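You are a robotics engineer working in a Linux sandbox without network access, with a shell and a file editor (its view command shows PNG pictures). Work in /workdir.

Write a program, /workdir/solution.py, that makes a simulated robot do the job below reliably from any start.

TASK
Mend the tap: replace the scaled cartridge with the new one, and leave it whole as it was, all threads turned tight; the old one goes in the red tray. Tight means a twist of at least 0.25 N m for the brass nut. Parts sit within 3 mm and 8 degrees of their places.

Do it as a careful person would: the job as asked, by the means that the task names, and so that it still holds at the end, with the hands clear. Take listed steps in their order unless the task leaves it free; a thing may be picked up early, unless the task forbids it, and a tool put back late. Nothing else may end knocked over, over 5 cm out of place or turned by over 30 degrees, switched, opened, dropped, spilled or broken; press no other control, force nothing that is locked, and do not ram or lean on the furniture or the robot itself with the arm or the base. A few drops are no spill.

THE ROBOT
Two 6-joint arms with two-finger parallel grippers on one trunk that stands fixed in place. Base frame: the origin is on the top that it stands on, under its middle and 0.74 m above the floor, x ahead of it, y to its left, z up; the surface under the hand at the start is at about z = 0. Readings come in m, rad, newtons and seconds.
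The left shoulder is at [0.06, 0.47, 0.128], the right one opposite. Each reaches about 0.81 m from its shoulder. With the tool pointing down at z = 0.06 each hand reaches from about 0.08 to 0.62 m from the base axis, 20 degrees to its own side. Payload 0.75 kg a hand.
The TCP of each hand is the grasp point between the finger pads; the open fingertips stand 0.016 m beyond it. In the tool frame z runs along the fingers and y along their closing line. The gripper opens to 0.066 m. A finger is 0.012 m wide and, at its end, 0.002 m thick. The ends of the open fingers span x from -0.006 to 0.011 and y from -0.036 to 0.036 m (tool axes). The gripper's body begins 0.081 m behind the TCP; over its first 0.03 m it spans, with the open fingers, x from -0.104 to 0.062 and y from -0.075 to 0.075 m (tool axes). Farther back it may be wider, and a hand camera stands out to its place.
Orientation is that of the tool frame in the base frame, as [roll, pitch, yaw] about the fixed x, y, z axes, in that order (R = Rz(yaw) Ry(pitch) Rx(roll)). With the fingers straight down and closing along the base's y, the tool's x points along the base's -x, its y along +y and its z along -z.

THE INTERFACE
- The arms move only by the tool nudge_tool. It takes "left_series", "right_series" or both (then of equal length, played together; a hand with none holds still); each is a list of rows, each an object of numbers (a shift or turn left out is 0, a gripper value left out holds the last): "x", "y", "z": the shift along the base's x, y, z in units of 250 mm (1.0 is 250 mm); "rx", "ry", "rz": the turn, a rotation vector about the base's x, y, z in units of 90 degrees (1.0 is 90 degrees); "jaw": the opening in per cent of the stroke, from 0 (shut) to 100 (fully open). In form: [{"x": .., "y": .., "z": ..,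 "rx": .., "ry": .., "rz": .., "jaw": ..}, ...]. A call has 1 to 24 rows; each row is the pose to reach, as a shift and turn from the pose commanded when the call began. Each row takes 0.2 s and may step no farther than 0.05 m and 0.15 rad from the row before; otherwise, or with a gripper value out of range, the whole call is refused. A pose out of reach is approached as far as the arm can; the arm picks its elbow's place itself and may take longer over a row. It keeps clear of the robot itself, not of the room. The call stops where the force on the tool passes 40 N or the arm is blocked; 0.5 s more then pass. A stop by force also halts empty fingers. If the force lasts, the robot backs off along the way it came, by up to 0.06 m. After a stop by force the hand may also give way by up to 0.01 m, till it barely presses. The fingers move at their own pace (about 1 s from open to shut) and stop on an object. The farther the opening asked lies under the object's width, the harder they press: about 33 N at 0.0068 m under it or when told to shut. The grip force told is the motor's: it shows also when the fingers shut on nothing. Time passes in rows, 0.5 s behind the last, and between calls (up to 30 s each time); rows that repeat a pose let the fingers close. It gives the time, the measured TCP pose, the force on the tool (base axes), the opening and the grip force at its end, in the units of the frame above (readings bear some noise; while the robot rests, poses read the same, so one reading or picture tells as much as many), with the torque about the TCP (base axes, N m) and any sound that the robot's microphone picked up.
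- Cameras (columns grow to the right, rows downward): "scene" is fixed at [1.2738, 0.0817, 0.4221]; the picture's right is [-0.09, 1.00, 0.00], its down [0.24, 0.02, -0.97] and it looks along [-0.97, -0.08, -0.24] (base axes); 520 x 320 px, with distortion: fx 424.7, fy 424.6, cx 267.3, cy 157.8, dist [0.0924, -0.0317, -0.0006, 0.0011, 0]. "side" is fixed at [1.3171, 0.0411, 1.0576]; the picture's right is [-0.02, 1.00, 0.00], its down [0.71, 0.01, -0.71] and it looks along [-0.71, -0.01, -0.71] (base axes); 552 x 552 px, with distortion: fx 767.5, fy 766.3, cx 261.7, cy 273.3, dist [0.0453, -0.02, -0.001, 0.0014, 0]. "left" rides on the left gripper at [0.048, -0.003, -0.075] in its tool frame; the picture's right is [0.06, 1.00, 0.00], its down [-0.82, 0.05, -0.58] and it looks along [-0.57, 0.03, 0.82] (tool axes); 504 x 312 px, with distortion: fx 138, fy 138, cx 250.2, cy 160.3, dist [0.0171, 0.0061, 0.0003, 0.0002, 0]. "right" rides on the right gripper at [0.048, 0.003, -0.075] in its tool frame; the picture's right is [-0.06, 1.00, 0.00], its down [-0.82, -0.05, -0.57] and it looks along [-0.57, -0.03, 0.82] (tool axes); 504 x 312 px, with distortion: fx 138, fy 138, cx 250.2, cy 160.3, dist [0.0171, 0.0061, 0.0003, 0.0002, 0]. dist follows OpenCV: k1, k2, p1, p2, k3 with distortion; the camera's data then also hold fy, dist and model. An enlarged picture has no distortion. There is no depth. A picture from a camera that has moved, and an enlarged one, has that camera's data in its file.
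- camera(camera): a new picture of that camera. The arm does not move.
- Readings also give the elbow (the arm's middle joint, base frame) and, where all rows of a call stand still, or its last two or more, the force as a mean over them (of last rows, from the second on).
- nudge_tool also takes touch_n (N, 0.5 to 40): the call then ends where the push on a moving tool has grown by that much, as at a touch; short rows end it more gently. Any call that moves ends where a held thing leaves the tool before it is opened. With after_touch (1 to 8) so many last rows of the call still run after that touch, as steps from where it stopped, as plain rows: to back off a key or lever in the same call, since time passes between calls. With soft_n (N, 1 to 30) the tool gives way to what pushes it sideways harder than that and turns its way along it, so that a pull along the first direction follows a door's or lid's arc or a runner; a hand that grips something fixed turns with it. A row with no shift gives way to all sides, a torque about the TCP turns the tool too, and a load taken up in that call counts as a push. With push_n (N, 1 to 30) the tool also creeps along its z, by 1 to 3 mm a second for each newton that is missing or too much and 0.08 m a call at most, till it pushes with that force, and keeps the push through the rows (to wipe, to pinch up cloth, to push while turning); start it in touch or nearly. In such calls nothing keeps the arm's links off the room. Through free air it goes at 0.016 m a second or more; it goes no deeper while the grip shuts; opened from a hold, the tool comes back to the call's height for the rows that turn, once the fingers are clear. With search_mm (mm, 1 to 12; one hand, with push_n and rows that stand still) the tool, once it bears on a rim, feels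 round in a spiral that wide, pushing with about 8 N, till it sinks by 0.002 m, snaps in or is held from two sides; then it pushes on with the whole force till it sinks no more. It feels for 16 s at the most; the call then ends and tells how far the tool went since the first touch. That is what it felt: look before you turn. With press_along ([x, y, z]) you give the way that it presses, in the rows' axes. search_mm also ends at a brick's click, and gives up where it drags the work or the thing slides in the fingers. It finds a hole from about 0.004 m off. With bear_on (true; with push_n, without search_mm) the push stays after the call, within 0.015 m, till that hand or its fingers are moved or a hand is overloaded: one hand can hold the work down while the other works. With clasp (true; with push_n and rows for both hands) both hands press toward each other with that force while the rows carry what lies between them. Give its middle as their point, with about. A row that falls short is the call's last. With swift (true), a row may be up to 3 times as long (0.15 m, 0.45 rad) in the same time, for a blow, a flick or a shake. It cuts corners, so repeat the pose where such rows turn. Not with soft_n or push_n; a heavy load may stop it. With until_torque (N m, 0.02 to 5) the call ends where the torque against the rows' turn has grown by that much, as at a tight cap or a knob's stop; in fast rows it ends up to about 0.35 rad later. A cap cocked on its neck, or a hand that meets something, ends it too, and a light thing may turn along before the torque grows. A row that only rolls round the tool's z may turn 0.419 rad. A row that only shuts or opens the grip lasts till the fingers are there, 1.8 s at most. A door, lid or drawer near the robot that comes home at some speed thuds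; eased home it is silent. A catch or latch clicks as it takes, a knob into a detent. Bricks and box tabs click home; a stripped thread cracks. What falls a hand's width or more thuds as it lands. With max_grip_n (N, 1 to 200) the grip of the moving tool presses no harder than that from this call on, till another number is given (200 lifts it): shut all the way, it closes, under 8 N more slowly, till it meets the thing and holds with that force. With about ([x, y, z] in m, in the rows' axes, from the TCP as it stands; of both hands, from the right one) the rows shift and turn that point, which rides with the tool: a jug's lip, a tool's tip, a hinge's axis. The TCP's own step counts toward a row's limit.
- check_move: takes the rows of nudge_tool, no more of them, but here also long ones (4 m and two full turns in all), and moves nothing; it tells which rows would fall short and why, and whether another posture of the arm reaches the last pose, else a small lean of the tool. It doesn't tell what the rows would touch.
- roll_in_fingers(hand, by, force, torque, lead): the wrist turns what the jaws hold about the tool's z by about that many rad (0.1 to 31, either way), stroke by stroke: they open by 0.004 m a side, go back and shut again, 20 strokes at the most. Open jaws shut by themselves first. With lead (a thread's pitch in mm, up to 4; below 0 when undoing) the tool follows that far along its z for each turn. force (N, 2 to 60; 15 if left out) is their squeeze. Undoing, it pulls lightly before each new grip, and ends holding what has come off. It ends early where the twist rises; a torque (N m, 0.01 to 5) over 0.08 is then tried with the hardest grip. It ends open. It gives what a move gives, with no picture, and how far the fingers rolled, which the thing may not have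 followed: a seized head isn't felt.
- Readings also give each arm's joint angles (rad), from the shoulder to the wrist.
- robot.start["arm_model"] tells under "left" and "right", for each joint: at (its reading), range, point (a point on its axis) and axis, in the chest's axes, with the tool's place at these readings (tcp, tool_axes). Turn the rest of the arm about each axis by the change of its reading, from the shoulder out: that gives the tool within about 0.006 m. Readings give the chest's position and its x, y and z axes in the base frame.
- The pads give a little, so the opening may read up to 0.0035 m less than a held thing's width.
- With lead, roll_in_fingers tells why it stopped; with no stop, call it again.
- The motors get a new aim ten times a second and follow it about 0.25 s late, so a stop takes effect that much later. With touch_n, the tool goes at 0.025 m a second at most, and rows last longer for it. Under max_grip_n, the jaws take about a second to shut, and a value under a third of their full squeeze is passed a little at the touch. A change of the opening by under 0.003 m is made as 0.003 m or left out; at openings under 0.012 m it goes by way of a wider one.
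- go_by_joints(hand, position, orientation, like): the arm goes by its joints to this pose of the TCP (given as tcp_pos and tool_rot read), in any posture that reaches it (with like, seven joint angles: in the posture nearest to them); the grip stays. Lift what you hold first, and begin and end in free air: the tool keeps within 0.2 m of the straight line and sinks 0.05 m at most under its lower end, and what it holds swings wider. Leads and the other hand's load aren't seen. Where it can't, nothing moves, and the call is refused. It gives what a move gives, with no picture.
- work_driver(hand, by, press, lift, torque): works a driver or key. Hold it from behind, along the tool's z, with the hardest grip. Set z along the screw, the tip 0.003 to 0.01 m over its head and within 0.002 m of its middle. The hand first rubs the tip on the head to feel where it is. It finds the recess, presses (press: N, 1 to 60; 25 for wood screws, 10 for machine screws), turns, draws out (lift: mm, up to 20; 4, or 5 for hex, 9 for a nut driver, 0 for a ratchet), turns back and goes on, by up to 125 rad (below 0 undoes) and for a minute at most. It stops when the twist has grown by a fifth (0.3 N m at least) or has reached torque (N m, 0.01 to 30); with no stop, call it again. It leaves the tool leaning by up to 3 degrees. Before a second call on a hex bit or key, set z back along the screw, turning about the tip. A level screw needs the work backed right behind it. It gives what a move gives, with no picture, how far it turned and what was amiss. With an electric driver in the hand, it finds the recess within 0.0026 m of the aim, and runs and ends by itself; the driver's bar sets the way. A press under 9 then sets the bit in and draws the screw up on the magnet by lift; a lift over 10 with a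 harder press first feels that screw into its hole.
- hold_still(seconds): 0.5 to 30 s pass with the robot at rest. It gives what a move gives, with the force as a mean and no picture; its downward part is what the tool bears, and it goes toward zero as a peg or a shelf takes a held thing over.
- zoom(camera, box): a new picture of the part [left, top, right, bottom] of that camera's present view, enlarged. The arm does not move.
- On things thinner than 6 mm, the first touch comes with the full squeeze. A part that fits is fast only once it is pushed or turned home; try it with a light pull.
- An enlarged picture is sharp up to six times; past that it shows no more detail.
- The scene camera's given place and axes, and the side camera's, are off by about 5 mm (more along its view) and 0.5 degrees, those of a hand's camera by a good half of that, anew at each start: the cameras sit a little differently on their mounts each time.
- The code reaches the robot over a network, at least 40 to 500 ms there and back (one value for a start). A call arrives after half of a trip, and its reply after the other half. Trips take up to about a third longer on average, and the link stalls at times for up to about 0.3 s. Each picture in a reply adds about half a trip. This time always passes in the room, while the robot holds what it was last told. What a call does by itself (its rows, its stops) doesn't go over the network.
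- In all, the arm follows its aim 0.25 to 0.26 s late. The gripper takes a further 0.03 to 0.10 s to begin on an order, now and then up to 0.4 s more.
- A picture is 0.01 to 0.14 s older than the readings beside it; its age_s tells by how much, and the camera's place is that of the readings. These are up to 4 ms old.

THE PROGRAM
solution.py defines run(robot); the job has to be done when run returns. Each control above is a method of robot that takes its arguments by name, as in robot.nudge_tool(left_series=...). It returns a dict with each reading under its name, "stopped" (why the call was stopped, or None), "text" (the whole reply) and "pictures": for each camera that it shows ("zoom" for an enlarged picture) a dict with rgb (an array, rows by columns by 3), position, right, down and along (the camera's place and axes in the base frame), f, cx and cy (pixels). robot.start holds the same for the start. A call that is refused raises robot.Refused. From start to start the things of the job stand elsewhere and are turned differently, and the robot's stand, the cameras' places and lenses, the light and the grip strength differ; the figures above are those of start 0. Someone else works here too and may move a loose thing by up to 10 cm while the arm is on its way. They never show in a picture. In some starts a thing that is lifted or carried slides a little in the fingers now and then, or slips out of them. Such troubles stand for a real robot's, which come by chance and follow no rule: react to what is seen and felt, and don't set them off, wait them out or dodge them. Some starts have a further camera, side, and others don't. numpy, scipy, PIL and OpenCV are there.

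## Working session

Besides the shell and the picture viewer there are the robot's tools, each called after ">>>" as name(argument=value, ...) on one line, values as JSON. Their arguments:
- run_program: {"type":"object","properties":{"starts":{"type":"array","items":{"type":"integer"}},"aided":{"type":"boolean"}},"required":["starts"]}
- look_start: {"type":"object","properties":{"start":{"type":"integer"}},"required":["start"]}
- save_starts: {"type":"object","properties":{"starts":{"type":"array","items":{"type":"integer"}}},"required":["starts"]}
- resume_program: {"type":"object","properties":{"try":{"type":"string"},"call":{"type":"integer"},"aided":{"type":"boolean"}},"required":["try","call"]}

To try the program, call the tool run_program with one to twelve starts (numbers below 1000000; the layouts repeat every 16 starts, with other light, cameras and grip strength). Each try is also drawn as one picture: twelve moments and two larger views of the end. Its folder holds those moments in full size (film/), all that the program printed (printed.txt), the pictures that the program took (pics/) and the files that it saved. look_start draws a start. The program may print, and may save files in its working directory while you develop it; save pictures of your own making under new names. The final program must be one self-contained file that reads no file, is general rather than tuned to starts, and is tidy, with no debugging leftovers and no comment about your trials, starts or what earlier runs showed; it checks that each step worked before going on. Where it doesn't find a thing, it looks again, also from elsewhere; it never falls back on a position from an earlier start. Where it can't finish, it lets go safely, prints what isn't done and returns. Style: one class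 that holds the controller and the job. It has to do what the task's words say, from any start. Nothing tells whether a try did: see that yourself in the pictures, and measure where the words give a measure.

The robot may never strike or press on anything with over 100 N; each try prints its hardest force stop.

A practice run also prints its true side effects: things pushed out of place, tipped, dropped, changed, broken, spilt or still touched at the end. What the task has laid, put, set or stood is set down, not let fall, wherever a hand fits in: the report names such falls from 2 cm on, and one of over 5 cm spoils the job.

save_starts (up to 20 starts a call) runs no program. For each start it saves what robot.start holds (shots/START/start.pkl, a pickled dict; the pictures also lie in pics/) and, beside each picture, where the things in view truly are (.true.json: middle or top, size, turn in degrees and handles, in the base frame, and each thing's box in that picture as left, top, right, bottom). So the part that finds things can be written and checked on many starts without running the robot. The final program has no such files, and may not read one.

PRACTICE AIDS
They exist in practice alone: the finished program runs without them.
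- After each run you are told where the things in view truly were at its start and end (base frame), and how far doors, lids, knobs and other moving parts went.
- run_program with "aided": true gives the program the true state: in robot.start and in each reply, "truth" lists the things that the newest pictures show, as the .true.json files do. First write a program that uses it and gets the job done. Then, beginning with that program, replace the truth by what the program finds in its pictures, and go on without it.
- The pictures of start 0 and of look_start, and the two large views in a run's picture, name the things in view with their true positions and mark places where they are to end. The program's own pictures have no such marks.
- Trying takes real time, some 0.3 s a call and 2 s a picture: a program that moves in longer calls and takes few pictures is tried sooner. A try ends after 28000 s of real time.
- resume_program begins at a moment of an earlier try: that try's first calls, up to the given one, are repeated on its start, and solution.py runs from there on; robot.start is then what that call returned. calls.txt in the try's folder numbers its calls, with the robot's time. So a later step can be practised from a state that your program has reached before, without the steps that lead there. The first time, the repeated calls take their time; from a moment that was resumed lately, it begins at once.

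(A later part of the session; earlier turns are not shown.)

View /workdir/v/a.png

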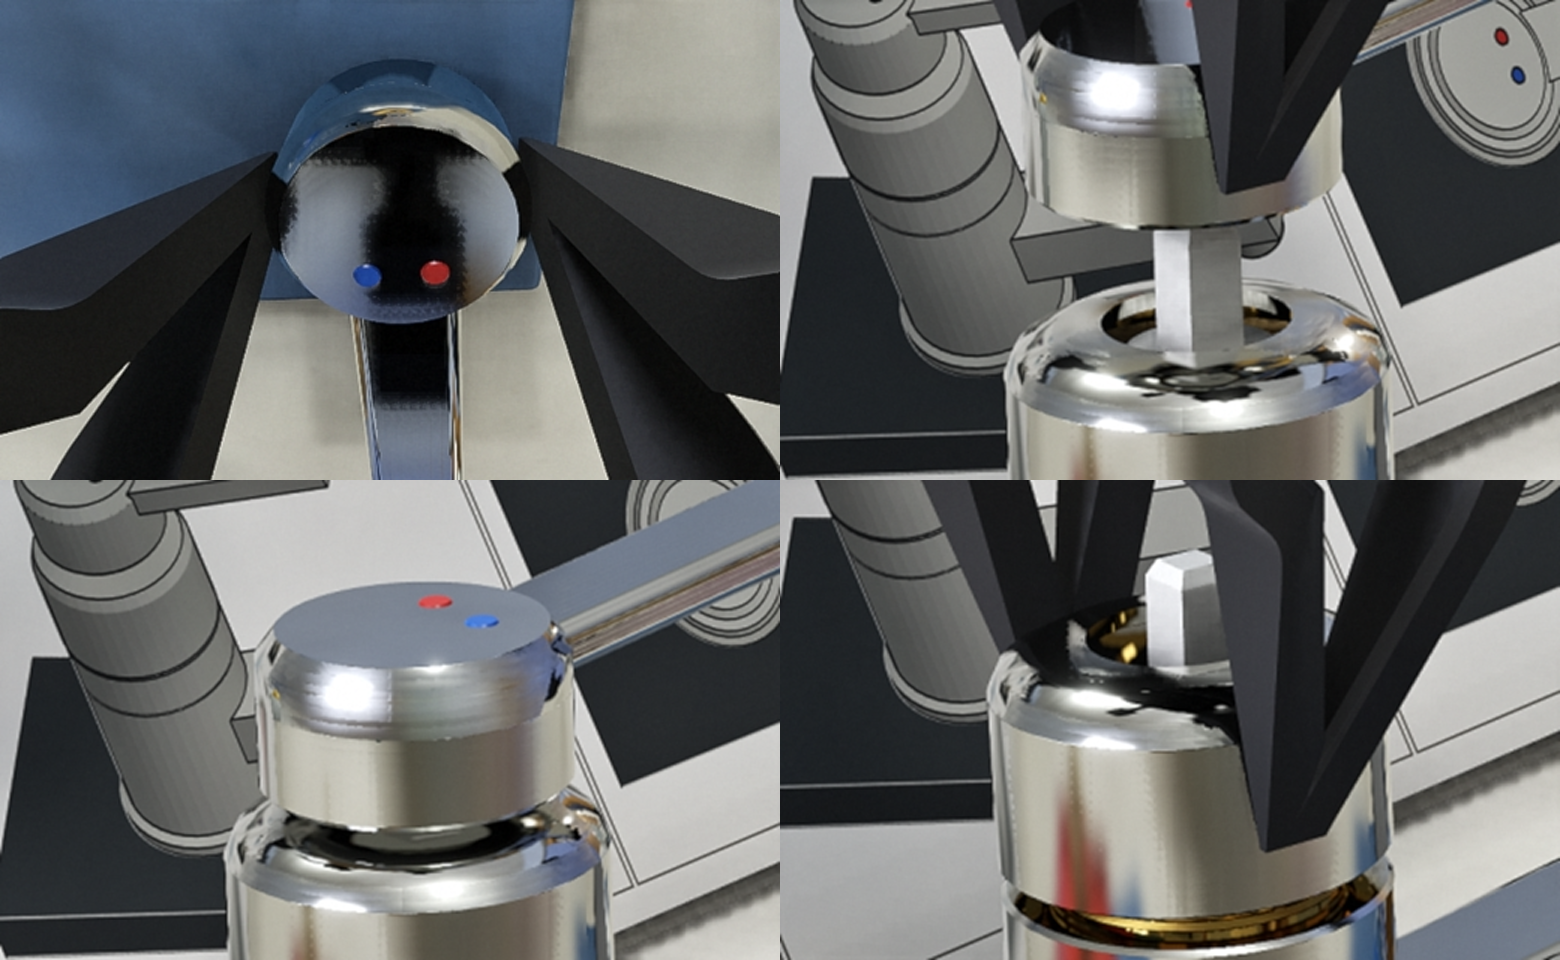

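```bash
cd /workdir && ls && ls dev runs && wc -l dev/*.py && cat dev/core.py
```

```text
dev
grid.py
mont.py
pics
runs
shots
solution.py
start0
v
vw.py
dev:
__pycache__
base.py
core.py
edge.py
geo.py
harness.py
t1.py
t2.py
t3.py
t4.py
t5.py
t6.py
t7.py

runs:
002_start0
004_start0
005_start0
005_start5
006_start0
007_start0
008_start21
008_start5
008_start6
009_start0
010_start0
011_start0
012_start0
013_start0
013_start5
014_start0
014_start1
014_start2
015_start0
016_start0
017_start0
018_start0
019_start0
020_start0
021_start0
022_start0
023_start0
024_start0
   31 dev/base.py
  389 dev/core.py
   88 dev/edge.py
   56 dev/geo.py
   46 dev/harness.py
   14 dev/t1.py
   39 dev/t2.py
   24 dev/t3.py
   37 dev/t4.py
   36 dev/t5.py
   21 dev/t6.py
   16 dev/t7.py
  797 total
import numpy as np
import cv2
from scipy.ndimage import gaussian_filter1d
from scipy.spatial.transform import Rotation

UP = np.array([0.0, 0.0, 1.0])
MAT_Z = 0.008
# length, width, foot, top, edge radius, step between samples
BOXES = {"mat": (0.5, 0.22, 0.0, 0.008, 0.001, 0.008),
         "plate": (0.14, 0.11, 0.008, 0.024, 0.0015, 0.004),
         "tray": (0.095, 0.1155, 0.008, 0.028, 0.0015, 0.005)}
BLOCKS = dict(left=6, right=6, left_eye=6, right_eye=6, scene=6, side=6, mat=3, plate=3, tray=3, jitter=6)
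AT = {k: slice(sum(list(BLOCKS.values())[:i]), sum(list(BLOCKS.values())[:i + 1])) for i, k in enumerate(BLOCKS)}
SLACK = np.array([[-2.4, 0, -13, -2, -3, -4.5], [1.5, -3, 0.5, 2, 4, 4]]) / 1000
SLACK_PER_M = np.array([[0, -94, 0, 0, 0, 0], [0] * 6]) / 1000
STATES = sum(BLOCKS.values())


def unit(v):
    return v / np.maximum(np.linalg.norm(v, axis=-1, keepdims=True), 1e-12)
def rot(v):
    return cv2.Rodrigues(np.asarray(v, float))[0]
def rotvec(R):
    return Rotation.from_matrix(R).as_rotvec()
def pose(R=np.eye(3), p=(0, 0, 0)):
    T = np.eye(4)
    T[:3, :3], T[:3, 3] = R, p
    return T
def inv(T):
    return pose(T[:3, :3].T, -T[:3, :3].T @ T[:3, 3])
def put(T, P):
    return np.asarray(P, float) @ T[:3, :3].T + T[:3, 3]
def flat(x, y, yaw, z=0.0):
    return pose(rot([0, 0, yaw]), [x, y, z])
def nudged(T, x):
    return pose(rot(x[3:]) @ T[:3, :3], T[:3, 3] + x[:3])
def gap(A, B):
    return np.r_[B[:3, 3] - A[:3, 3], rotvec(B[:3, :3] @ A[:3, :3].T)]
def down(p, heading, lean=0.0):
    return pose(rot([0, 0, heading]) @ rot([0, -lean, 0]) @ np.diag([-1.0, 1.0, -1.0]), p)
def rigid(axes, p):
    u, _, vt = np.linalg.svd(np.array(axes, float).T)
    return pose(u @ vt, p)
def wrap(a, period=2 * np.pi):
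    return (a + period / 2) % period - period / 2
def twists(T):
    """Shifts along and turns about the axes of T, as columns (shift at the origin, turn)."""
    R, p = T[:3, :3], T[:3, 3]
    return np.block([[R, np.cross(p, R.T).T], [np.zeros((3, 3)), R]])


def project(pic, P):
    Q = put(inv(pic["T"]), P)
    z = np.maximum(Q[..., 2], 1e-4)
    x, y = Q[..., 0] / z, Q[..., 1] / z
    k1, k2, p1, p2, k3 = pic["dist"]
    r = np.minimum(x * x + y * y, pic["field"])
    g = 1 + k1 * r + k2 * r * r + k3 * r ** 3
    x, y = x * g + 2 * p1 * x * y + p2 * (r + 2 * x * x), y * g + p1 * (r + 2 * y * y) + 2 * p2 * x * y
    return np.stack([x, y], -1) * pic["f"] + pic["c"]
def rays(pic, uv):
    seen = (np.asarray(uv, float) - pic["c"]) / pic["f"]
    xy = cv2.undistortPoints(seen.reshape(-1, 1, 2), np.eye(3), pic["dist"]).reshape(seen.shape)
    return unit(np.concatenate([xy, np.ones_like(xy[..., :1])], -1) @ pic["T"][:3, :3].T)
def on_level(pic, uv, z):
    d, eye = rays(pic, uv), pic["T"][:3, 3]
    return eye + d * ((z - eye[2]) / d[..., 2])[..., None]
def sample(image, uv, how=cv2.INTER_LINEAR):
    uv = uv.astype(np.float32)
    return cv2.remap(image, uv[..., 0], uv[..., 1], how, borderMode=cv2.BORDER_REPLICATE)
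def inside(pic, uv, margin=1):
    h, w = pic["rgb"].shape[:2]
    return (uv[..., 0] > margin) & (uv[..., 0] < w - 1 - margin) & (uv[..., 1] > margin) & (uv[..., 1] < h - 1 - margin)
def paint(mask, pic, P):
    P = np.asarray(P, float)
    P = P[put(inv(pic["T"]), P)[:, 2] > 0.002]
    if len(P) > 2:
        cv2.fillConvexPoly(mask, cv2.convexHull(np.clip(project(pic, P), -3000, 3000).round().astype(np.int32)), 1)
def circle(r, z, n=24):
    a = np.arange(n) * 2 * np.pi / n
    return np.stack([r * np.cos(a), r * np.sin(a), np.full(n, z)], 1)
def corners(x, y, z):
    return np.array([[a, b, c] for a in x for b in y for c in z], float)


def box_edges(name, eye):
    sx, sy, foot, top, r, step = BOXES[name]
    rows = []
    for k, (n, half, length) in enumerate((([1, 0, 0], sx / 2, sy), ([-1, 0, 0], sx / 2, sy),
                                           ([0, 1, 0], sy / 2, sx), ([0, -1, 0], sy / 2, sx))):
        n = np.array(n, float)
        t = np.cross(UP, n)
        z = foot + r if eye @ n > half else top - r
        for s in np.linspace(0.01 - length / 2, length / 2 - 0.01, int(length / step)):
            rows.append(np.r_[n * (half - r) + t * s + z * UP, t, n, r, k])
    return np.array(rows)
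def limb(E, T, eye):
    P, t, out = put(T, E[:, :3]), E[:, 3:6] @ T[:3, :3].T, E[:, 6:9] @ T[:3, :3].T
    m = unit(np.cross(t, P - eye))
    m *= np.where((m * out).sum(1) < 0, -1, 1)[:, None]
    return P + m * E[:, 9:10], t, m
def blueness(v): return v[..., 2] - v[..., 0]
def redness(v): return v[..., 0] - v[..., 1]
def light(v): return v.mean(-1)
def edge_score(kind, a, b):
    if kind == "mat":
        return np.minimum(blueness(a) - blueness(b) - 0.2, light(b) - light(a)) * (redness(b) < 0.3) * (blueness(a) > 0.25)
    if kind == "plate":
        return (blueness(b) - blueness(a) - 0.12) * (redness(a) < 0.15) * (light(a) < light(b) + 0.3) * (blueness(b) > 0.3)
    if kind == "tray":
        return (redness(a) - redness(b) - 0.3) * (redness(a) > 0.3)
    if kind == "dark":
        return light(b) - light(a) - 0.3
def find_edges(pic, E, T, kind, reach, mask=None):
    P, t, m = limb(E, T, pic["T"][:3, 3])
    u = project(pic, P)
    along = unit(project(pic, P + 1e-4 * t) - u)
    n = along[:, ::-1] * [1, -1]
    n *= np.sign((n * (project(pic, P + 1e-4 * m) - u)).sum(1))[:, None]
    s = np.arange(-reach - 4, reach + 4.01, 0.5)
    uv = u[:, None] + s[:, None] * n[:, None]
    colour = sum(sample(pic["rgb"], uv + k * along[:, None]) for k in (-1, 0, 1)) / 3
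    free = inside(pic, uv) & (put(inv(pic["T"]), P)[:, 2:] > 0.01)
    if mask is not None:
        free &= sample(mask, uv, cv2.INTER_NEAREST) == 0
    logs = gaussian_filter1d(np.log(colour + 12), 1.2, axis=1)
    free = free & np.roll(free, 5, 1) & np.roll(free, -5, 1) & (np.abs(s) <= reach)
    score = edge_score(kind, np.roll(logs, 5, 1), np.roll(logs, -5, 1)) * free * np.maximum(1 - 0.5 * (s / reach) ** 2, 0)
    i, j = np.arange(len(E)), score.argmax(1)
    found = score[i, j] > 0.05
    j = j.clip(8, len(s) - 9)
    near = colour[i[:, None], j[:, None] + np.arange(-8, 9)]
    way = {"plate": np.array([-1.0, 0, 1])}.get(kind)
    way = (near[:, -3:].mean(1) - near[:, :3].mean(1))[:, None] if way is None else way
    slope = gaussian_filter1d((near * way).sum(-1), 1.3, axis=1, order=1, mode="nearest")
    k = slope[:, 1:-1].argmax(1) + 1
    y0, y1, y2 = slope[i, k - 1], slope[i, k], slope[i, k + 1]
    offset = s[j] + 0.5 * (k - 8 + (0.5 * (y0 - y2) / np.minimum(y0 - 2 * y1 + y2, -1e-9)).clip(-1, 1))
    return E[found], (u + offset[:, None] * n)[found], n[found], int(free[:, len(s) // 2].sum())
def edge_errors(pic, E, T, u, n):
    P = limb(E, T, pic["T"][:3, 3])[0]
    at = project(pic, P)
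    a = np.stack([((project(pic, P + 1e-5 * d) - at) * n).sum(1) / 1e-5 for d in np.eye(3)], 1)
    return ((at - u) * n).sum(1), np.hstack([a, np.cross(P, a)])
def edge_weights(E, r, spread, bias=0.25):
    run = E[:, 10].astype(int)
    return 1 / (1 + (r / (1.5 * spread)) ** 2) / (spread ** 2 + np.bincount(run)[run] * bias ** 2 / 2)


class Core:
    def __init__(self, robot):
        self.robot, self.now = robot, robot.start
        self.arms = {h: self.arm_geometry(h) for h in ("left", "right")}
        self.g = np.zeros(STATES)
        sd = np.zeros(STATES)
        self.mount = {}
        for h in ("left", "right"):
            sd[AT[h]] = [0.03, 0.02, 0.03, 0.06, 0.05, 0.02]
            sd[AT[h + "_eye"]] = [0.002] * 3 + [0.005] * 3
            raw = robot.start["pictures"][h]
            self.mount[h] = inv(self.read_pose(h)) @ rigid([raw["right"], raw["down"], raw["along"]], raw["position"])
        for c in ("scene", "side"):
            sd[AT[c]] = [0.005, 0.005, 0.01] + [0.008] * 3
        for b in BOXES:
            sd[AT[b]] = [0.02, 0.02, 0.05]
        self.C = np.diag(sd ** 2)
        self.aim = {h: self.read_pose(h) for h in self.arms}
        self.tied = {h: False for h in self.arms}
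        self.bias = {h: np.zeros((2, 6)) for h in self.arms}
        self.last_q = {h: self.joints(h) for h in self.arms}

    def arm_geometry(self, h):
        model = self.now["arm_model"][h]
        chest = pose(np.array(self.now["chest axes"]).T, self.now["chest position"])
        live = [i for i, a in enumerate(model["axis"]) if np.linalg.norm(a) > 0.5]
        return dict(live=live, at=np.array(model["at"])[live], range=np.array(model["range"])[live],
                    points=put(chest, np.array(model["point"])[live]),
                    axes=unit(np.array(model["axis"])[live] @ chest[:3, :3].T),
                    tool=chest @ rigid(model["tool_axes"], model["tcp"]))
    def forward(self, h, q):
        arm, T, points, axes = self.arms[h], np.eye(4), [], []
        for p, a, turn in zip(arm["points"], arm["axes"], q - arm["at"]):
            points.append(put(T, p))
            axes.append(T[:3, :3] @ a)
            R = rot(a * turn)
            T = T @ pose(R, p - R @ p)
        return T @ arm["tool"], np.array(points), np.array(axes)
    def inverse(self, h, goal, q):
        q = np.array(q, float)
        for _ in range(40):
            T, points, axes = self.forward(h, q)
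            error = gap(T, goal)
            if np.abs(error).max() < 2e-5:
                return q
            J = np.vstack([np.cross(axes, T[:3, 3] - points).T, axes.T])
            step = np.linalg.solve(J.T @ J + 1e-6 * np.eye(6), J.T @ error)
            q += step * min(1, 0.3 / np.abs(step).max())
        return None
    def read_pose(self, h):
        return pose(Rotation.from_euler("xyz", self.now[h + "_tool_rot"]).as_matrix(), self.now[h + "_tcp_pos"])
    def joints(self, h):
        q = np.array(self.now[h + "_joint angles"])[self.arms[h]["live"]]
        fine = self.inverse(h, self.read_pose(h), q)
        return q if fine is None or np.abs(fine - q).max() > 0.05 else fine
    def tool(self, h):
        return self.forward(h, self.joints(h) + self.g[AT[h]])[0]
    def where(self, name):
        return flat(*self.g[AT[name]])

    def call(self, name, **args):
        reply = getattr(self.robot, name)(**args)
        if "right_tcp_pos" in reply:
            self.now = reply
        return reply
    def picture(self, camera, raw):
        rgb = np.asarray(raw["rgb"], np.float32)
        f, c = np.array([raw["f"], raw.get("fy", raw["f"])]), np.array([raw["cx"], raw["cy"]]) - 0.5
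        pic = dict(camera=camera, rgb=rgb, f=f, c=c, dist=np.array(raw.get("dist", np.zeros(5)), float),
                   field=1.3 * ((np.maximum(c, rgb.shape[1::-1] - c) / f) ** 2).sum(),
                   given=rigid([raw["right"], raw["down"], raw["along"]], raw["position"]))
        if camera in self.arms:
            q = self.joints(camera)
            pic.update(q=q, width=self.now[camera + "_gripper_width"])
        self.place_camera(pic, self.g)
        return pic
    def look(self, camera, box=None):
        reply = self.call("camera", camera=camera) if box is None else self.call("zoom", camera=camera, box=box)
        return self.picture(camera, next(iter(reply["pictures"].values())))
    def place_camera(self, pic, g):
        c, moves = pic["camera"], np.zeros((6, STATES))
        if c in self.arms:
            tool, points, axes = self.forward(c, pic["q"] + g[AT[c]])
            pic["tool"] = tool = nudged(tool, g[AT["jitter"]])
            eye = g[AT[c + "_eye"]]
            pic["T"] = tool @ self.mount[c] @ pose(rot(eye[3:]), eye[:3])
            moves[:, AT[c]] = np.vstack([np.cross(points, axes).T, axes.T])
            moves[:, AT["jitter"]] = twists(pose(p=tool[:3, 3]))
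            moves[:, AT[c + "_eye"]] = twists(pic["T"])
        else:
            pic["T"] = pic["given"] @ pose(rot(g[AT[c]][3:]), g[AT[c]][:3])
            moves[:, AT[c]] = twists(pic["T"])
        return moves
    def hidden(self, pic):
        mask = np.zeros(pic["rgb"].shape[:2], np.uint8)
        tap = self.where("plate")
        paint(mask, pic, put(tap, np.vstack([circle(0.034, 0.024), circle(0.03, 0.15)])))
        paint(mask, pic, put(tap, corners([0, 0.128], [-0.018, 0.018], [0.045, 0.09])))
        paint(mask, pic, put(tap, corners([0, 0.098], [-0.014, 0.014], [0.13, 0.16])))
        if "tool" in pic:
            w = pic["width"] / 2
            finger = np.array([[0.008, w - 0.002, 0.018], [0.008, w + 0.004, 0.018], [0.014, w + 0.02, -0.03],
                               [0.018, w + 0.045, -0.06], [-0.06, w + 0.07, -0.1], [-0.06, w - 0.002, -0.1],
                               [-0.008, w - 0.002, 0.018]])
            for side in (-1, 1):
                paint(mask, pic, put(pic["tool"], finger * [1, side, 1]))
        return mask
    def register(self, pic, reaches=(6, 3, 3), names=("mat", "plate", "tray")):
        c = pic["camera"]
        g0, C = self.g.copy(), self.C.copy()
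        C[AT["jitter"], AT["jitter"]] = np.diag([0.0004] * 3 + [0.001] * 3) ** 2
        if c in self.arms:
            moved = np.abs(pic["q"] - self.last_q[c])[:5].sum()
            C[AT[c], AT[c]] += np.eye(6) * 0.002 ** 2 * moved
            self.last_q[c] = pic["q"]
        g = g0.copy()
        for reach in reaches:
            self.place_camera(pic, g)
            mask = self.hidden(pic)
            found = {}
            for name in names:
                T = flat(*g[AT[name]])
                found[name] = find_edges(pic, box_edges(name, put(inv(T), pic["T"][:3, 3])), T, name, reach, mask)
            for k in range(3):
                moves = self.place_camera(pic, g)
                H, b, fits = np.zeros((STATES, STATES)), np.zeros(STATES), {}
                for name, (E, u, n, seen) in found.items():
                    if len(E) < 6:
                        continue
                    T = flat(*g[AT[name]])
                    r, A = edge_errors(pic, E, T, u, n)
                    J = -A @ moves
                    J[:, AT[name]] += A @ twists(pose(p=T[:3, 3]))[:, [0, 1, 5]]
                    w = edge_weights(E, r, max(0.4, reach / (3 + 3 * k) - 0.3), 0.6 if name == "tray" else 0.25)
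                    H += J.T @ (J * w[:, None])
                    b += J.T @ (w * (J @ (g - g0) - r))
                    fits[name] = (int((np.abs(r) < 1).sum()), seen)
                after = np.linalg.solve(np.eye(STATES) + C @ H, C)
                g = g0 + after @ b
        self.place_camera(pic, g)
        pic["fits"], pic["found"], pic["jitter"] = fits, found, g[AT["jitter"]].copy()
        g[AT["jitter"]] = 0
        after[AT["jitter"], :] = after[:, AT["jitter"]] = 0
        self.g, self.C = g, (after + after.T) / 2
        return fits

    def rows(self, steps, jaw=None):
        rows = [dict(zip(("x", "y", "z", "rx", "ry", "rz"), map(float, s / np.r_[[0.25] * 3, [np.pi / 2] * 3]))) for s in steps]
        return rows if jaw is None else [dict(row, jaw=float(np.clip(jaw / 0.066 * 100, 0, 100))) for row in rows]
    def nudge(self, h, steps, jaw=None, **how):
        before = self.read_pose(h)
        reply = self.call("nudge_tool", **{h + "_series": self.rows(steps, jaw)}, **how)
        if "the measured one" in (reply["stopped"] or ""):
            self.aim[h], self.tied[h] = self.read_pose(h), False
        elif reply["stopped"] or "push_n" in how:
            went = gap(before, self.read_pose(h))
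            x = np.array(steps[-1])
            for part in (slice(0, 3), slice(3, 6)):
                way = unit(x[part])
                x[part] = way * (went[part] @ way)
            self.aim[h], self.tied[h] = nudged(self.aim[h], x), False
        else:
            self.aim[h] = nudged(self.aim[h], steps[-1])
        return reply["stopped"]
    def slack(self, h, q):
        """How far the command leads each joint while the joint goes back (first row) or on (second row)."""
        points = self.forward(h, q)[1]
        out = np.linalg.norm((points[4] - points[1])[:2])
        return SLACK + out * SLACK_PER_M + self.bias[h]
    def tie(self, h, goal=None):
        q = self.joints(h) if goal is None else self.inverse(h, goal, self.joints(h) + self.g[AT[h]]) - self.g[AT[h]]
        q = q + self.slack(h, q).mean(0)
        aim = self.forward(h, q)[0]
        like = np.zeros(7)
        like[self.arms[h]["live"]] = q
        stop = self.call("go_by_joints", hand=h, position=aim[:3, 3].tolist(), like=like.tolist(),
                         orientation=Rotation.from_matrix(aim[:3, :3]).as_euler("xyz").tolist())["stopped"]
        self.aim[h], self.tied[h] = aim, not stop
        self.bias[h][:] = 0
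        return stop
    def shift(self, h, x, jaw=None, step=0.025, turn=0.12, hold=2, **how):
        x = np.r_[x, np.zeros(6 - len(x))]
        n = max(1, int(np.ceil(max(np.linalg.norm(x[:3]) / step, np.linalg.norm(x[3:]) / turn))))
        parts = int(np.ceil(n / (24 - hold)))
        n = int(np.ceil(n / parts))
        for _ in range(parts):
            stop = self.nudge(h, [x * min(i, n) / n / parts for i in range(1, n + hold + 1)], jaw, **how)
            if stop:
                return stop
    def spin(self, h, angle, rise=0.0, jaw=None, turn=0.4, hold=1, **how):
        axis = -self.aim[h][:3, 2]
        return self.shift(h, np.r_[axis * rise, axis * angle], jaw, turn=turn, hold=hold, **how)
    def move(self, h, goal, jaw=None, step=0.025, turn=0.12, hold=2, relax=True, **how):
        start, q = self.tool(h), self.joints(h) + self.g[AT[h]]
        x = gap(start, goal)
        n = max(1, int(np.ceil(max(np.linalg.norm(x[:3]) / step, np.linalg.norm(x[3:]) / turn))))
        n = int(np.ceil(1.5 * n)) if n > 1 else 1
        path = []
        for i in range(1, n + 1):
            q = self.inverse(h, nudged(start, x * np.sin(np.pi / 2 * i / n)), q)
            if q is None:
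                raise RuntimeError("out of reach")
            path.append(q - self.g[AT[h]])
        return self.follow(h, path, jaw, hold, relax, **how)
    def follow(self, h, path, jaw=None, hold=2, relax=True, **how):
        q = self.joints(h)
        if np.abs(path[-1] - q)[:3].max() > 0.1:
            self.bias[h] *= 0.3
        low, high = self.slack(h, q)
        aim = self.inverse(h, self.aim[h], q)
        share = np.full(6, 0.5) if aim is None else ((aim - q - low) / (high - low)).clip(0, 1)
        aims = []
        for to in path:
            share = (share + (to - q) / 0.001).clip(0, 1)
            low, high = self.slack(h, to)
            q, lead = to, low + share * (high - low)
            aims.append(self.forward(h, q + lead)[0])
        first = gap(self.aim[h], aims[0])
        if np.linalg.norm(first[:3]) > 0.04 or np.linalg.norm(first[3:]) > 0.14:
            aims.insert(0, nudged(self.aim[h], first / 2))
        aims += aims[-1:] * hold
        if relax:
            aims.append(self.forward(h, q + (low + high) / 2)[0])
        for part in np.array_split(np.array(aims), int(np.ceil(len(aims) / 24))):
            stop = self.nudge(h, [gap(self.aim[h], T) for T in part], jaw, **how)
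            if stop:
                return stop
        short = q - self.joints(h)
        self.bias[h] += self.gain * short * [share == 0, share == 1]
    gain=0.5
    def settle(self, h, goal, near=0.0008, high=0.002, tries=3, **how):
        for i in range(tries):
            error = gap(self.tool(h), goal)
            if np.linalg.norm(error[:2]) < near and abs(error[2]) < high and np.linalg.norm(error[3:]) < 0.015:
                break
            stop = self.move(h, goal, **how)
            if self.verbose: print('      settle',gap(self.tool(h),goal)*1e3)
            if stop:
                return stop
    verbose=False
```

```bash
cd /workdir && cat dev/harness.py && cat vw.py && cat solution.py
```

```text
import pickle, numpy as np, cv2
from core import *
np.set_printoptions(precision=1,suppress=True,linewidth=170)
class Dev(Core):
    def __init__(s,robot,load=None,n=None):
        if load:
            d=pickle.load(open(load,'rb'))
            if n is not None: raw=d['raw']; d=pickle.loads(d[n]); d['raw']=raw
            s.__dict__.update(d); s.robot=robot; s.pics=[]; s.states={}
            if 'right_tcp_pos' in robot.start: s.now=robot.start
            return
        s.n=0; s.states={}; s.pics=[]; s.truth={}; s.raw=robot.start['pictures']
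        super().__init__(robot)
        tr={t['name']:t for t in robot.start['truth'] if 'centre' in t}; yaw=np.radians(tr['tap body']['yaw'])
        for k,n in (('mat','blue work mat'),('plate','cover dome'),('tray','red tray')): s.g[AT[k]]=tr[n]['centre'][:2]+[yaw]
        T=s.where('plate'); s.g[AT['mat']][:2]=put(T,[.015,-.005,0])[:2]
        for k in('mat','plate'): s.C[AT[k],AT[k]]=np.diag([.0003,.0003,.001])**2
        s.C[AT['tray'],AT['tray']]=np.diag([.001,.001,.005])**2
        s.truth=tr
    def call(s,name,**a):
        s.states[s.n]=pickle.dumps({k:v for k,v in s.__dict__.items() if k not in('robot','pics','states','raw')})
        r=super().call(name,**a); s.n+=1
        if r.get('stopped'): print('   STOP',s.n,name,r['stopped'][:110])
        odd=[l for l in r['text'].split('\n') if not l.startswith(('left_','right_','chest','t:','stops so','stopped in','heard','right joints','left joints'))]
        if odd and name not in('camera','zoom'): print('   TEXT',s.n,name,odd)
        for t in r.get('truth') or []:
            if 'centre' in t: s.truth[t['name']]=t
        return r
    def look(s,cam,box=None,tag=''):
        p=super().look(cam,box); p['tag']=tag; p['n']=s.n; s.pics.append(p); return p
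    def near(s,cam,P,half,tag=''):
        if cam in s.arms: base=s.picture(cam,s.raw[cam])
        else: base=s.picture(cam,s.raw[cam])
        u=project(base,P); h,w=base['rgb'].shape[:2]; d=half*base['f'][0]/np.linalg.norm(base['T'][:3,3]-P)
        return s.look(cam,[int(max(0,u[0]-d*w/h)),int(max(0,u[1]-d)),int(min(w,u[0]+d*w/h)),int(min(h,u[1]+d))],tag)
    def show(s,h,tag,goal=None):
        T=inv(s.where('plate'))@s.tool(h)
        print(f"[{s.n}]",tag,'tool',T[:3,3]*1e3,'tilt',np.degrees(T[:2,2]),'hd %.1f'%np.degrees(np.arctan2(-T[1,0],-T[0,0])),'F',s.now[h+'_contact_force'],'M',s.now[h+'_moment'],'w',s.now[h+'_gripper_width'],s.now[h+'_grasp_force'],' '.join(l for l in s.now['text'].split('\n') if not l.startswith(('left_','right_','chest','t:','right joints','left joints','stops so','stopped in'))))
    def save(s): print('at call',s.n)
    def done(s):
        s.states[s.n]=pickle.dumps({k:v for k,v in s.__dict__.items() if k not in('robot','pics','states','raw')})
        pickle.dump({**s.states,'raw':s.raw},open('states.pkl','wb')); print('end',s.n)
        pickle.dump([dict(p,rgb=p['rgb'].astype(np.uint8)) for p in s.pics],open('pics.pkl','wb'))
    def tr(s,*names):
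        for n in names:
            t=s.truth[n]; print('      ',n,put(inv(s.where('plate')),t['centre'])*1e3,'yaw',t['yaw'],'tilt',t.get('tilt'))
import sys,glob,pickle,cv2,numpy as np
# vw.py run cols width [slice or indices]
run=sorted(glob.glob('/workdir/runs/'+sys.argv[1]+'*'))[-1]; P=pickle.load(open(run+'/pics.pkl','rb')); cols=int(sys.argv[2]); W=int(sys.argv[3])
idx=list(range(len(P)))
if len(sys.argv)>4: idx=eval('idx[%s]'%sys.argv[4]) if ':' in sys.argv[4] else [idx[int(a)] for a in sys.argv[4].split(',')]
ims=[]
for i in idx:
    im=P[i]['rgb']; s=W/im.shape[1]; im=cv2.resize(im,None,fx=s,fy=s,interpolation=cv2.INTER_CUBIC if s>1 else cv2.INTER_AREA)
    cv2.putText(im,f"{i} n{P[i]['n']} {P[i].get('tag','')}",(3,14),0,.5,(255,255,0),1); ims.append(im)
rows=[]
for k in range(0,len(ims),cols):
    r=ims[k:k+cols]; H=max(i.shape[0] for i in r); r=np.hstack([np.pad(i,((0,H-i.shape[0]),(0,0),(0,0))) for i in r]); rows.append(np.pad(r,((0,0),(0,max(0,W*cols-r.shape[1])),(0,0)))[:,:W*cols])
cv2.imwrite('/workdir/v/a.png',np.vstack(rows)[:,:,::-1]); print(run,len(P))
import sys; sys.path.insert(0,'/workdir/dev')
from harness import *
def run(robot):
    b=Dev(robot,'/workdir/runs/023_start0/states.pkl',333); h='right'
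    try:
        P=lambda x,y,z:put(b.where('plate'),[x,y,z]); yaw=b.g[AT['plate']][2]; hd=yaw-np.pi/2
        def grip(w=0): b.nudge(h,[np.zeros(6)],jaw=w)
        T=b.tool(h)
        def pull():
            b.move(h,nudged(b.tool(h),np.r_[0,0,.004,0,0,0]),relax=False); b.bias[h]*=0; b.show(h,'pull'); b.look(h); b.tr('tap lever')
        for f in (8,14,20,28):
            b.nudge(h,[np.zeros(6)]*12,push_n=f); b.show(h,'push %d'%f); print(b.now['right_mean force']); b.look(h); b.tr('tap lever','tap body')
            if 'heard' in b.now['text']: break
        b.move(h,b.tool(h)); b.show(h,'relax')
        for k in range(5):
            b.shift(h,[0,0,.004]); b.show(h,'up'); b.look(h); b.tr('tap lever')
    finally: b.done()
```

View /workdir/start0/pics/000_scene.png

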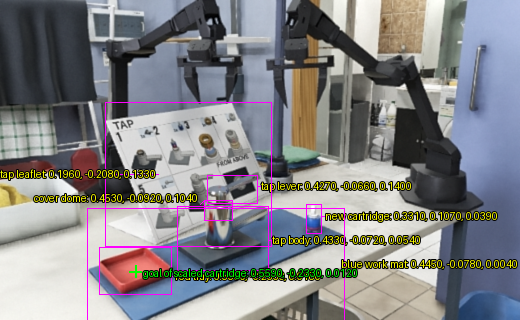

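View /workdir/start0/pics/000_side.png

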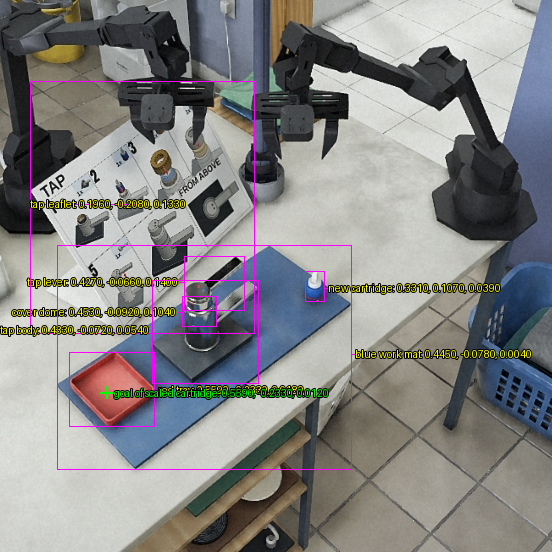

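```bash
cd /workdir && cat shots/0/pics/*scene*.true.json | head -c 3500; ls shots/0/pics; python3 -c "
import pickle,glob
for r in sorted(glob.glob('runs/*/pics.pkl')):
    P=pickle.load(open(r,'rb')); print(r,len(P),[ (p['camera'][0]+':'+p.get('tag','')) for p in P][:50])
"
```

```text
{"time_s": 0.0, "things": [{"name": "new cartridge", "centre": [0.331, 0.107, 0.039], "size": [0.035, 0.035, 0.062], "yaw": 154.0, "tilt": 0, "foot_top_z": [0.008, 0.07], "box": [306, 204, 321, 233]}, {"name": "cover dome", "centre": [0.453, -0.092, 0.104], "size": [0.056, 0.056, 0.032], "yaw": 135.0, "tilt": 0, "foot_top_z": [0.088, 0.12], "box": [204, 200, 232, 220]}, {"name": "tap lever", "centre": [0.427, -0.066, 0.14], "size": [0.118, 0.046, 0.035], "yaw": 135.0, "tilt": 0, "foot_top_z": [0.122, 0.157], "box": [207, 175, 257, 203]}, {"name": "red tray", "top": [0.559, -0.233, 0.012], "size": [0.086, 0.106], "yaw": 135.0}, {"name": "tap leaflet", "centre": [0.196, -0.208, 0.133], "size": [0.42, 0.193, 0.265], "yaw": 148.0, "tilt": 0, "foot_top_z": [0.0, 0.265], "box": [105, 102, 271, 246]}, {"name": "tap body", "centre": [0.433, -0.072, 0.054], "size": [0.196, 0.11, 0.092], "yaw": 135.0, "tilt": 0, "foot_top_z": [0.008, 0.1], "box": [177, 206, 268, 270]}, {"name": "blue work mat", "centre": [0.445, -0.078, 0.004], "size": [0.5, 0.22, 0.008], "yaw": 135.0, "tilt": 0, "foot_top_z": [0.0, 0.008], "box": [87, 208, 344, 322]}, {"name": "red tray", "centre": [0.559, -0.233, 0.018], "size": [0.095, 0.115, 0.02], "yaw": 135.0, "tilt": 0, "foot_top_z": [0.008, 0.028], "box": [99, 247, 171, 294]}]}000_left.json
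000_left.png
000_left.true.json
000_right.json
000_right.png
000_right.true.json
000_scene.json
000_scene.png
000_scene.true.json
000_side.json
000_side.png
000_side.true.json
runs/006_start0/pics.pkl 9 ['r:', 'r:', 'r:', 'r:', 'r:', 'r:', 'r:', 'r:', 's:']
runs/007_start0/pics.pkl 0 []
runs/009_start0/pics.pkl 15 ['r:', 'r:', 'r:', 'r:', 'r:', 'r:', 'r:', 'r:', 's:', 'r:', 'r:', 's:', 's:', 'r:', 's:']
runs/010_start0/pics.pkl 11 ['r:', 'r:', 's:', 's:', 'r:', 'r:', 'r:', 'r:', 's:', 'r:', 's:']
runs/011_start0/pics.pkl 2 ['r:', 's:']
runs/012_start0/pics.pkl 12 ['r:', 'r:', 's:', 'r:', 'r:', 's:', 's:', 'r:', 'r:', 's:', 'r:', 's:']
runs/016_start0/pics.pkl 7 ['r:', 'r:', 'r:', 'r:', 'r:', 'r:', 'r:']
runs/017_start0/pics.pkl 17 ['r:', 'r:', 'r:', 'r:', 'r:', 'r:', 'r:', 'r:', 'r:', 'r:', 'r:', 'r:', 'r:', 'r:', 'r:', 'r:', 'r:']
runs/018_start0/pics.pkl 28 ['r:', 'r:', 'r:', 'r:', 'r:', 'r:', 'r:', 'r:', 'r:', 'r:', 'r:', 'r:', 'r:', 's:', 'r:', 'r:', 'r:', 's:', 's:', 'r:', 'r:', 's:', 'r:', 'r:', 'r:', 'r:', 's:', 's:']
runs/019_start0/pics.pkl 23 ['r:', 'r:', 'r:', 'r:', 's:', 'r:', 'r:', 'r:', 's:', 's:', 'r:', 'r:', 's:', 'r:', 'r:', 'r:', 'r:', 's:', 's:', 'r:', 's:', 's:', 'r:']
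runs/020_start0/pics.pkl 15 ['r:', 'r:', 'l:', 'l:', 'l:', 'l:', 'l:', 'l:', 'l:', 'l:', 's:', 's:', 's:', 's:', 'l:']
runs/021_start0/pics.pkl 3 ['r:', 'r:', 'r:']
runs/022_start0/pics.pkl 23 ['r:', 'r:', 'r:', 'r:', 's:', 's:', 's:', 's:', 'r:', 'r:', 'r:', 'r:', 'r:', 'r:', 'r:', 's:', 'r:', 'r:', 'r:', 'r:', 'r:', 'r:', 'r:']
runs/023_start0/pics.pkl 32 ['r:', 'r:', 'r:', 'r:', 'r:', 'r:', 'r:', 'r:', 'r:', 'r:', 'r:', 'r:', 'r:', 's:', 'r:', 'r:', 'r:', 'r:', 'r:', 'r:', 'r:', 'r:', 'r:', 'r:', 's:', 'r:', 'r:', 'r:', 'r:', 'r:', 's:', 's:']
runs/024_start0/pics.pkl 8 ['r:', 'r:', 'r:', 'r:', 'r:', 'r:', 'r:', 'r:']
```

```bash
cd /workdir && python3 vw.py 019 4 480 && cp v/a.png v/a1.png && python3 vw.py 023 4 480 0:20 && cp v/a.png v/a2.png
```

```text
/workdir/runs/019_start0 23
/workdir/runs/023_start0 32
```

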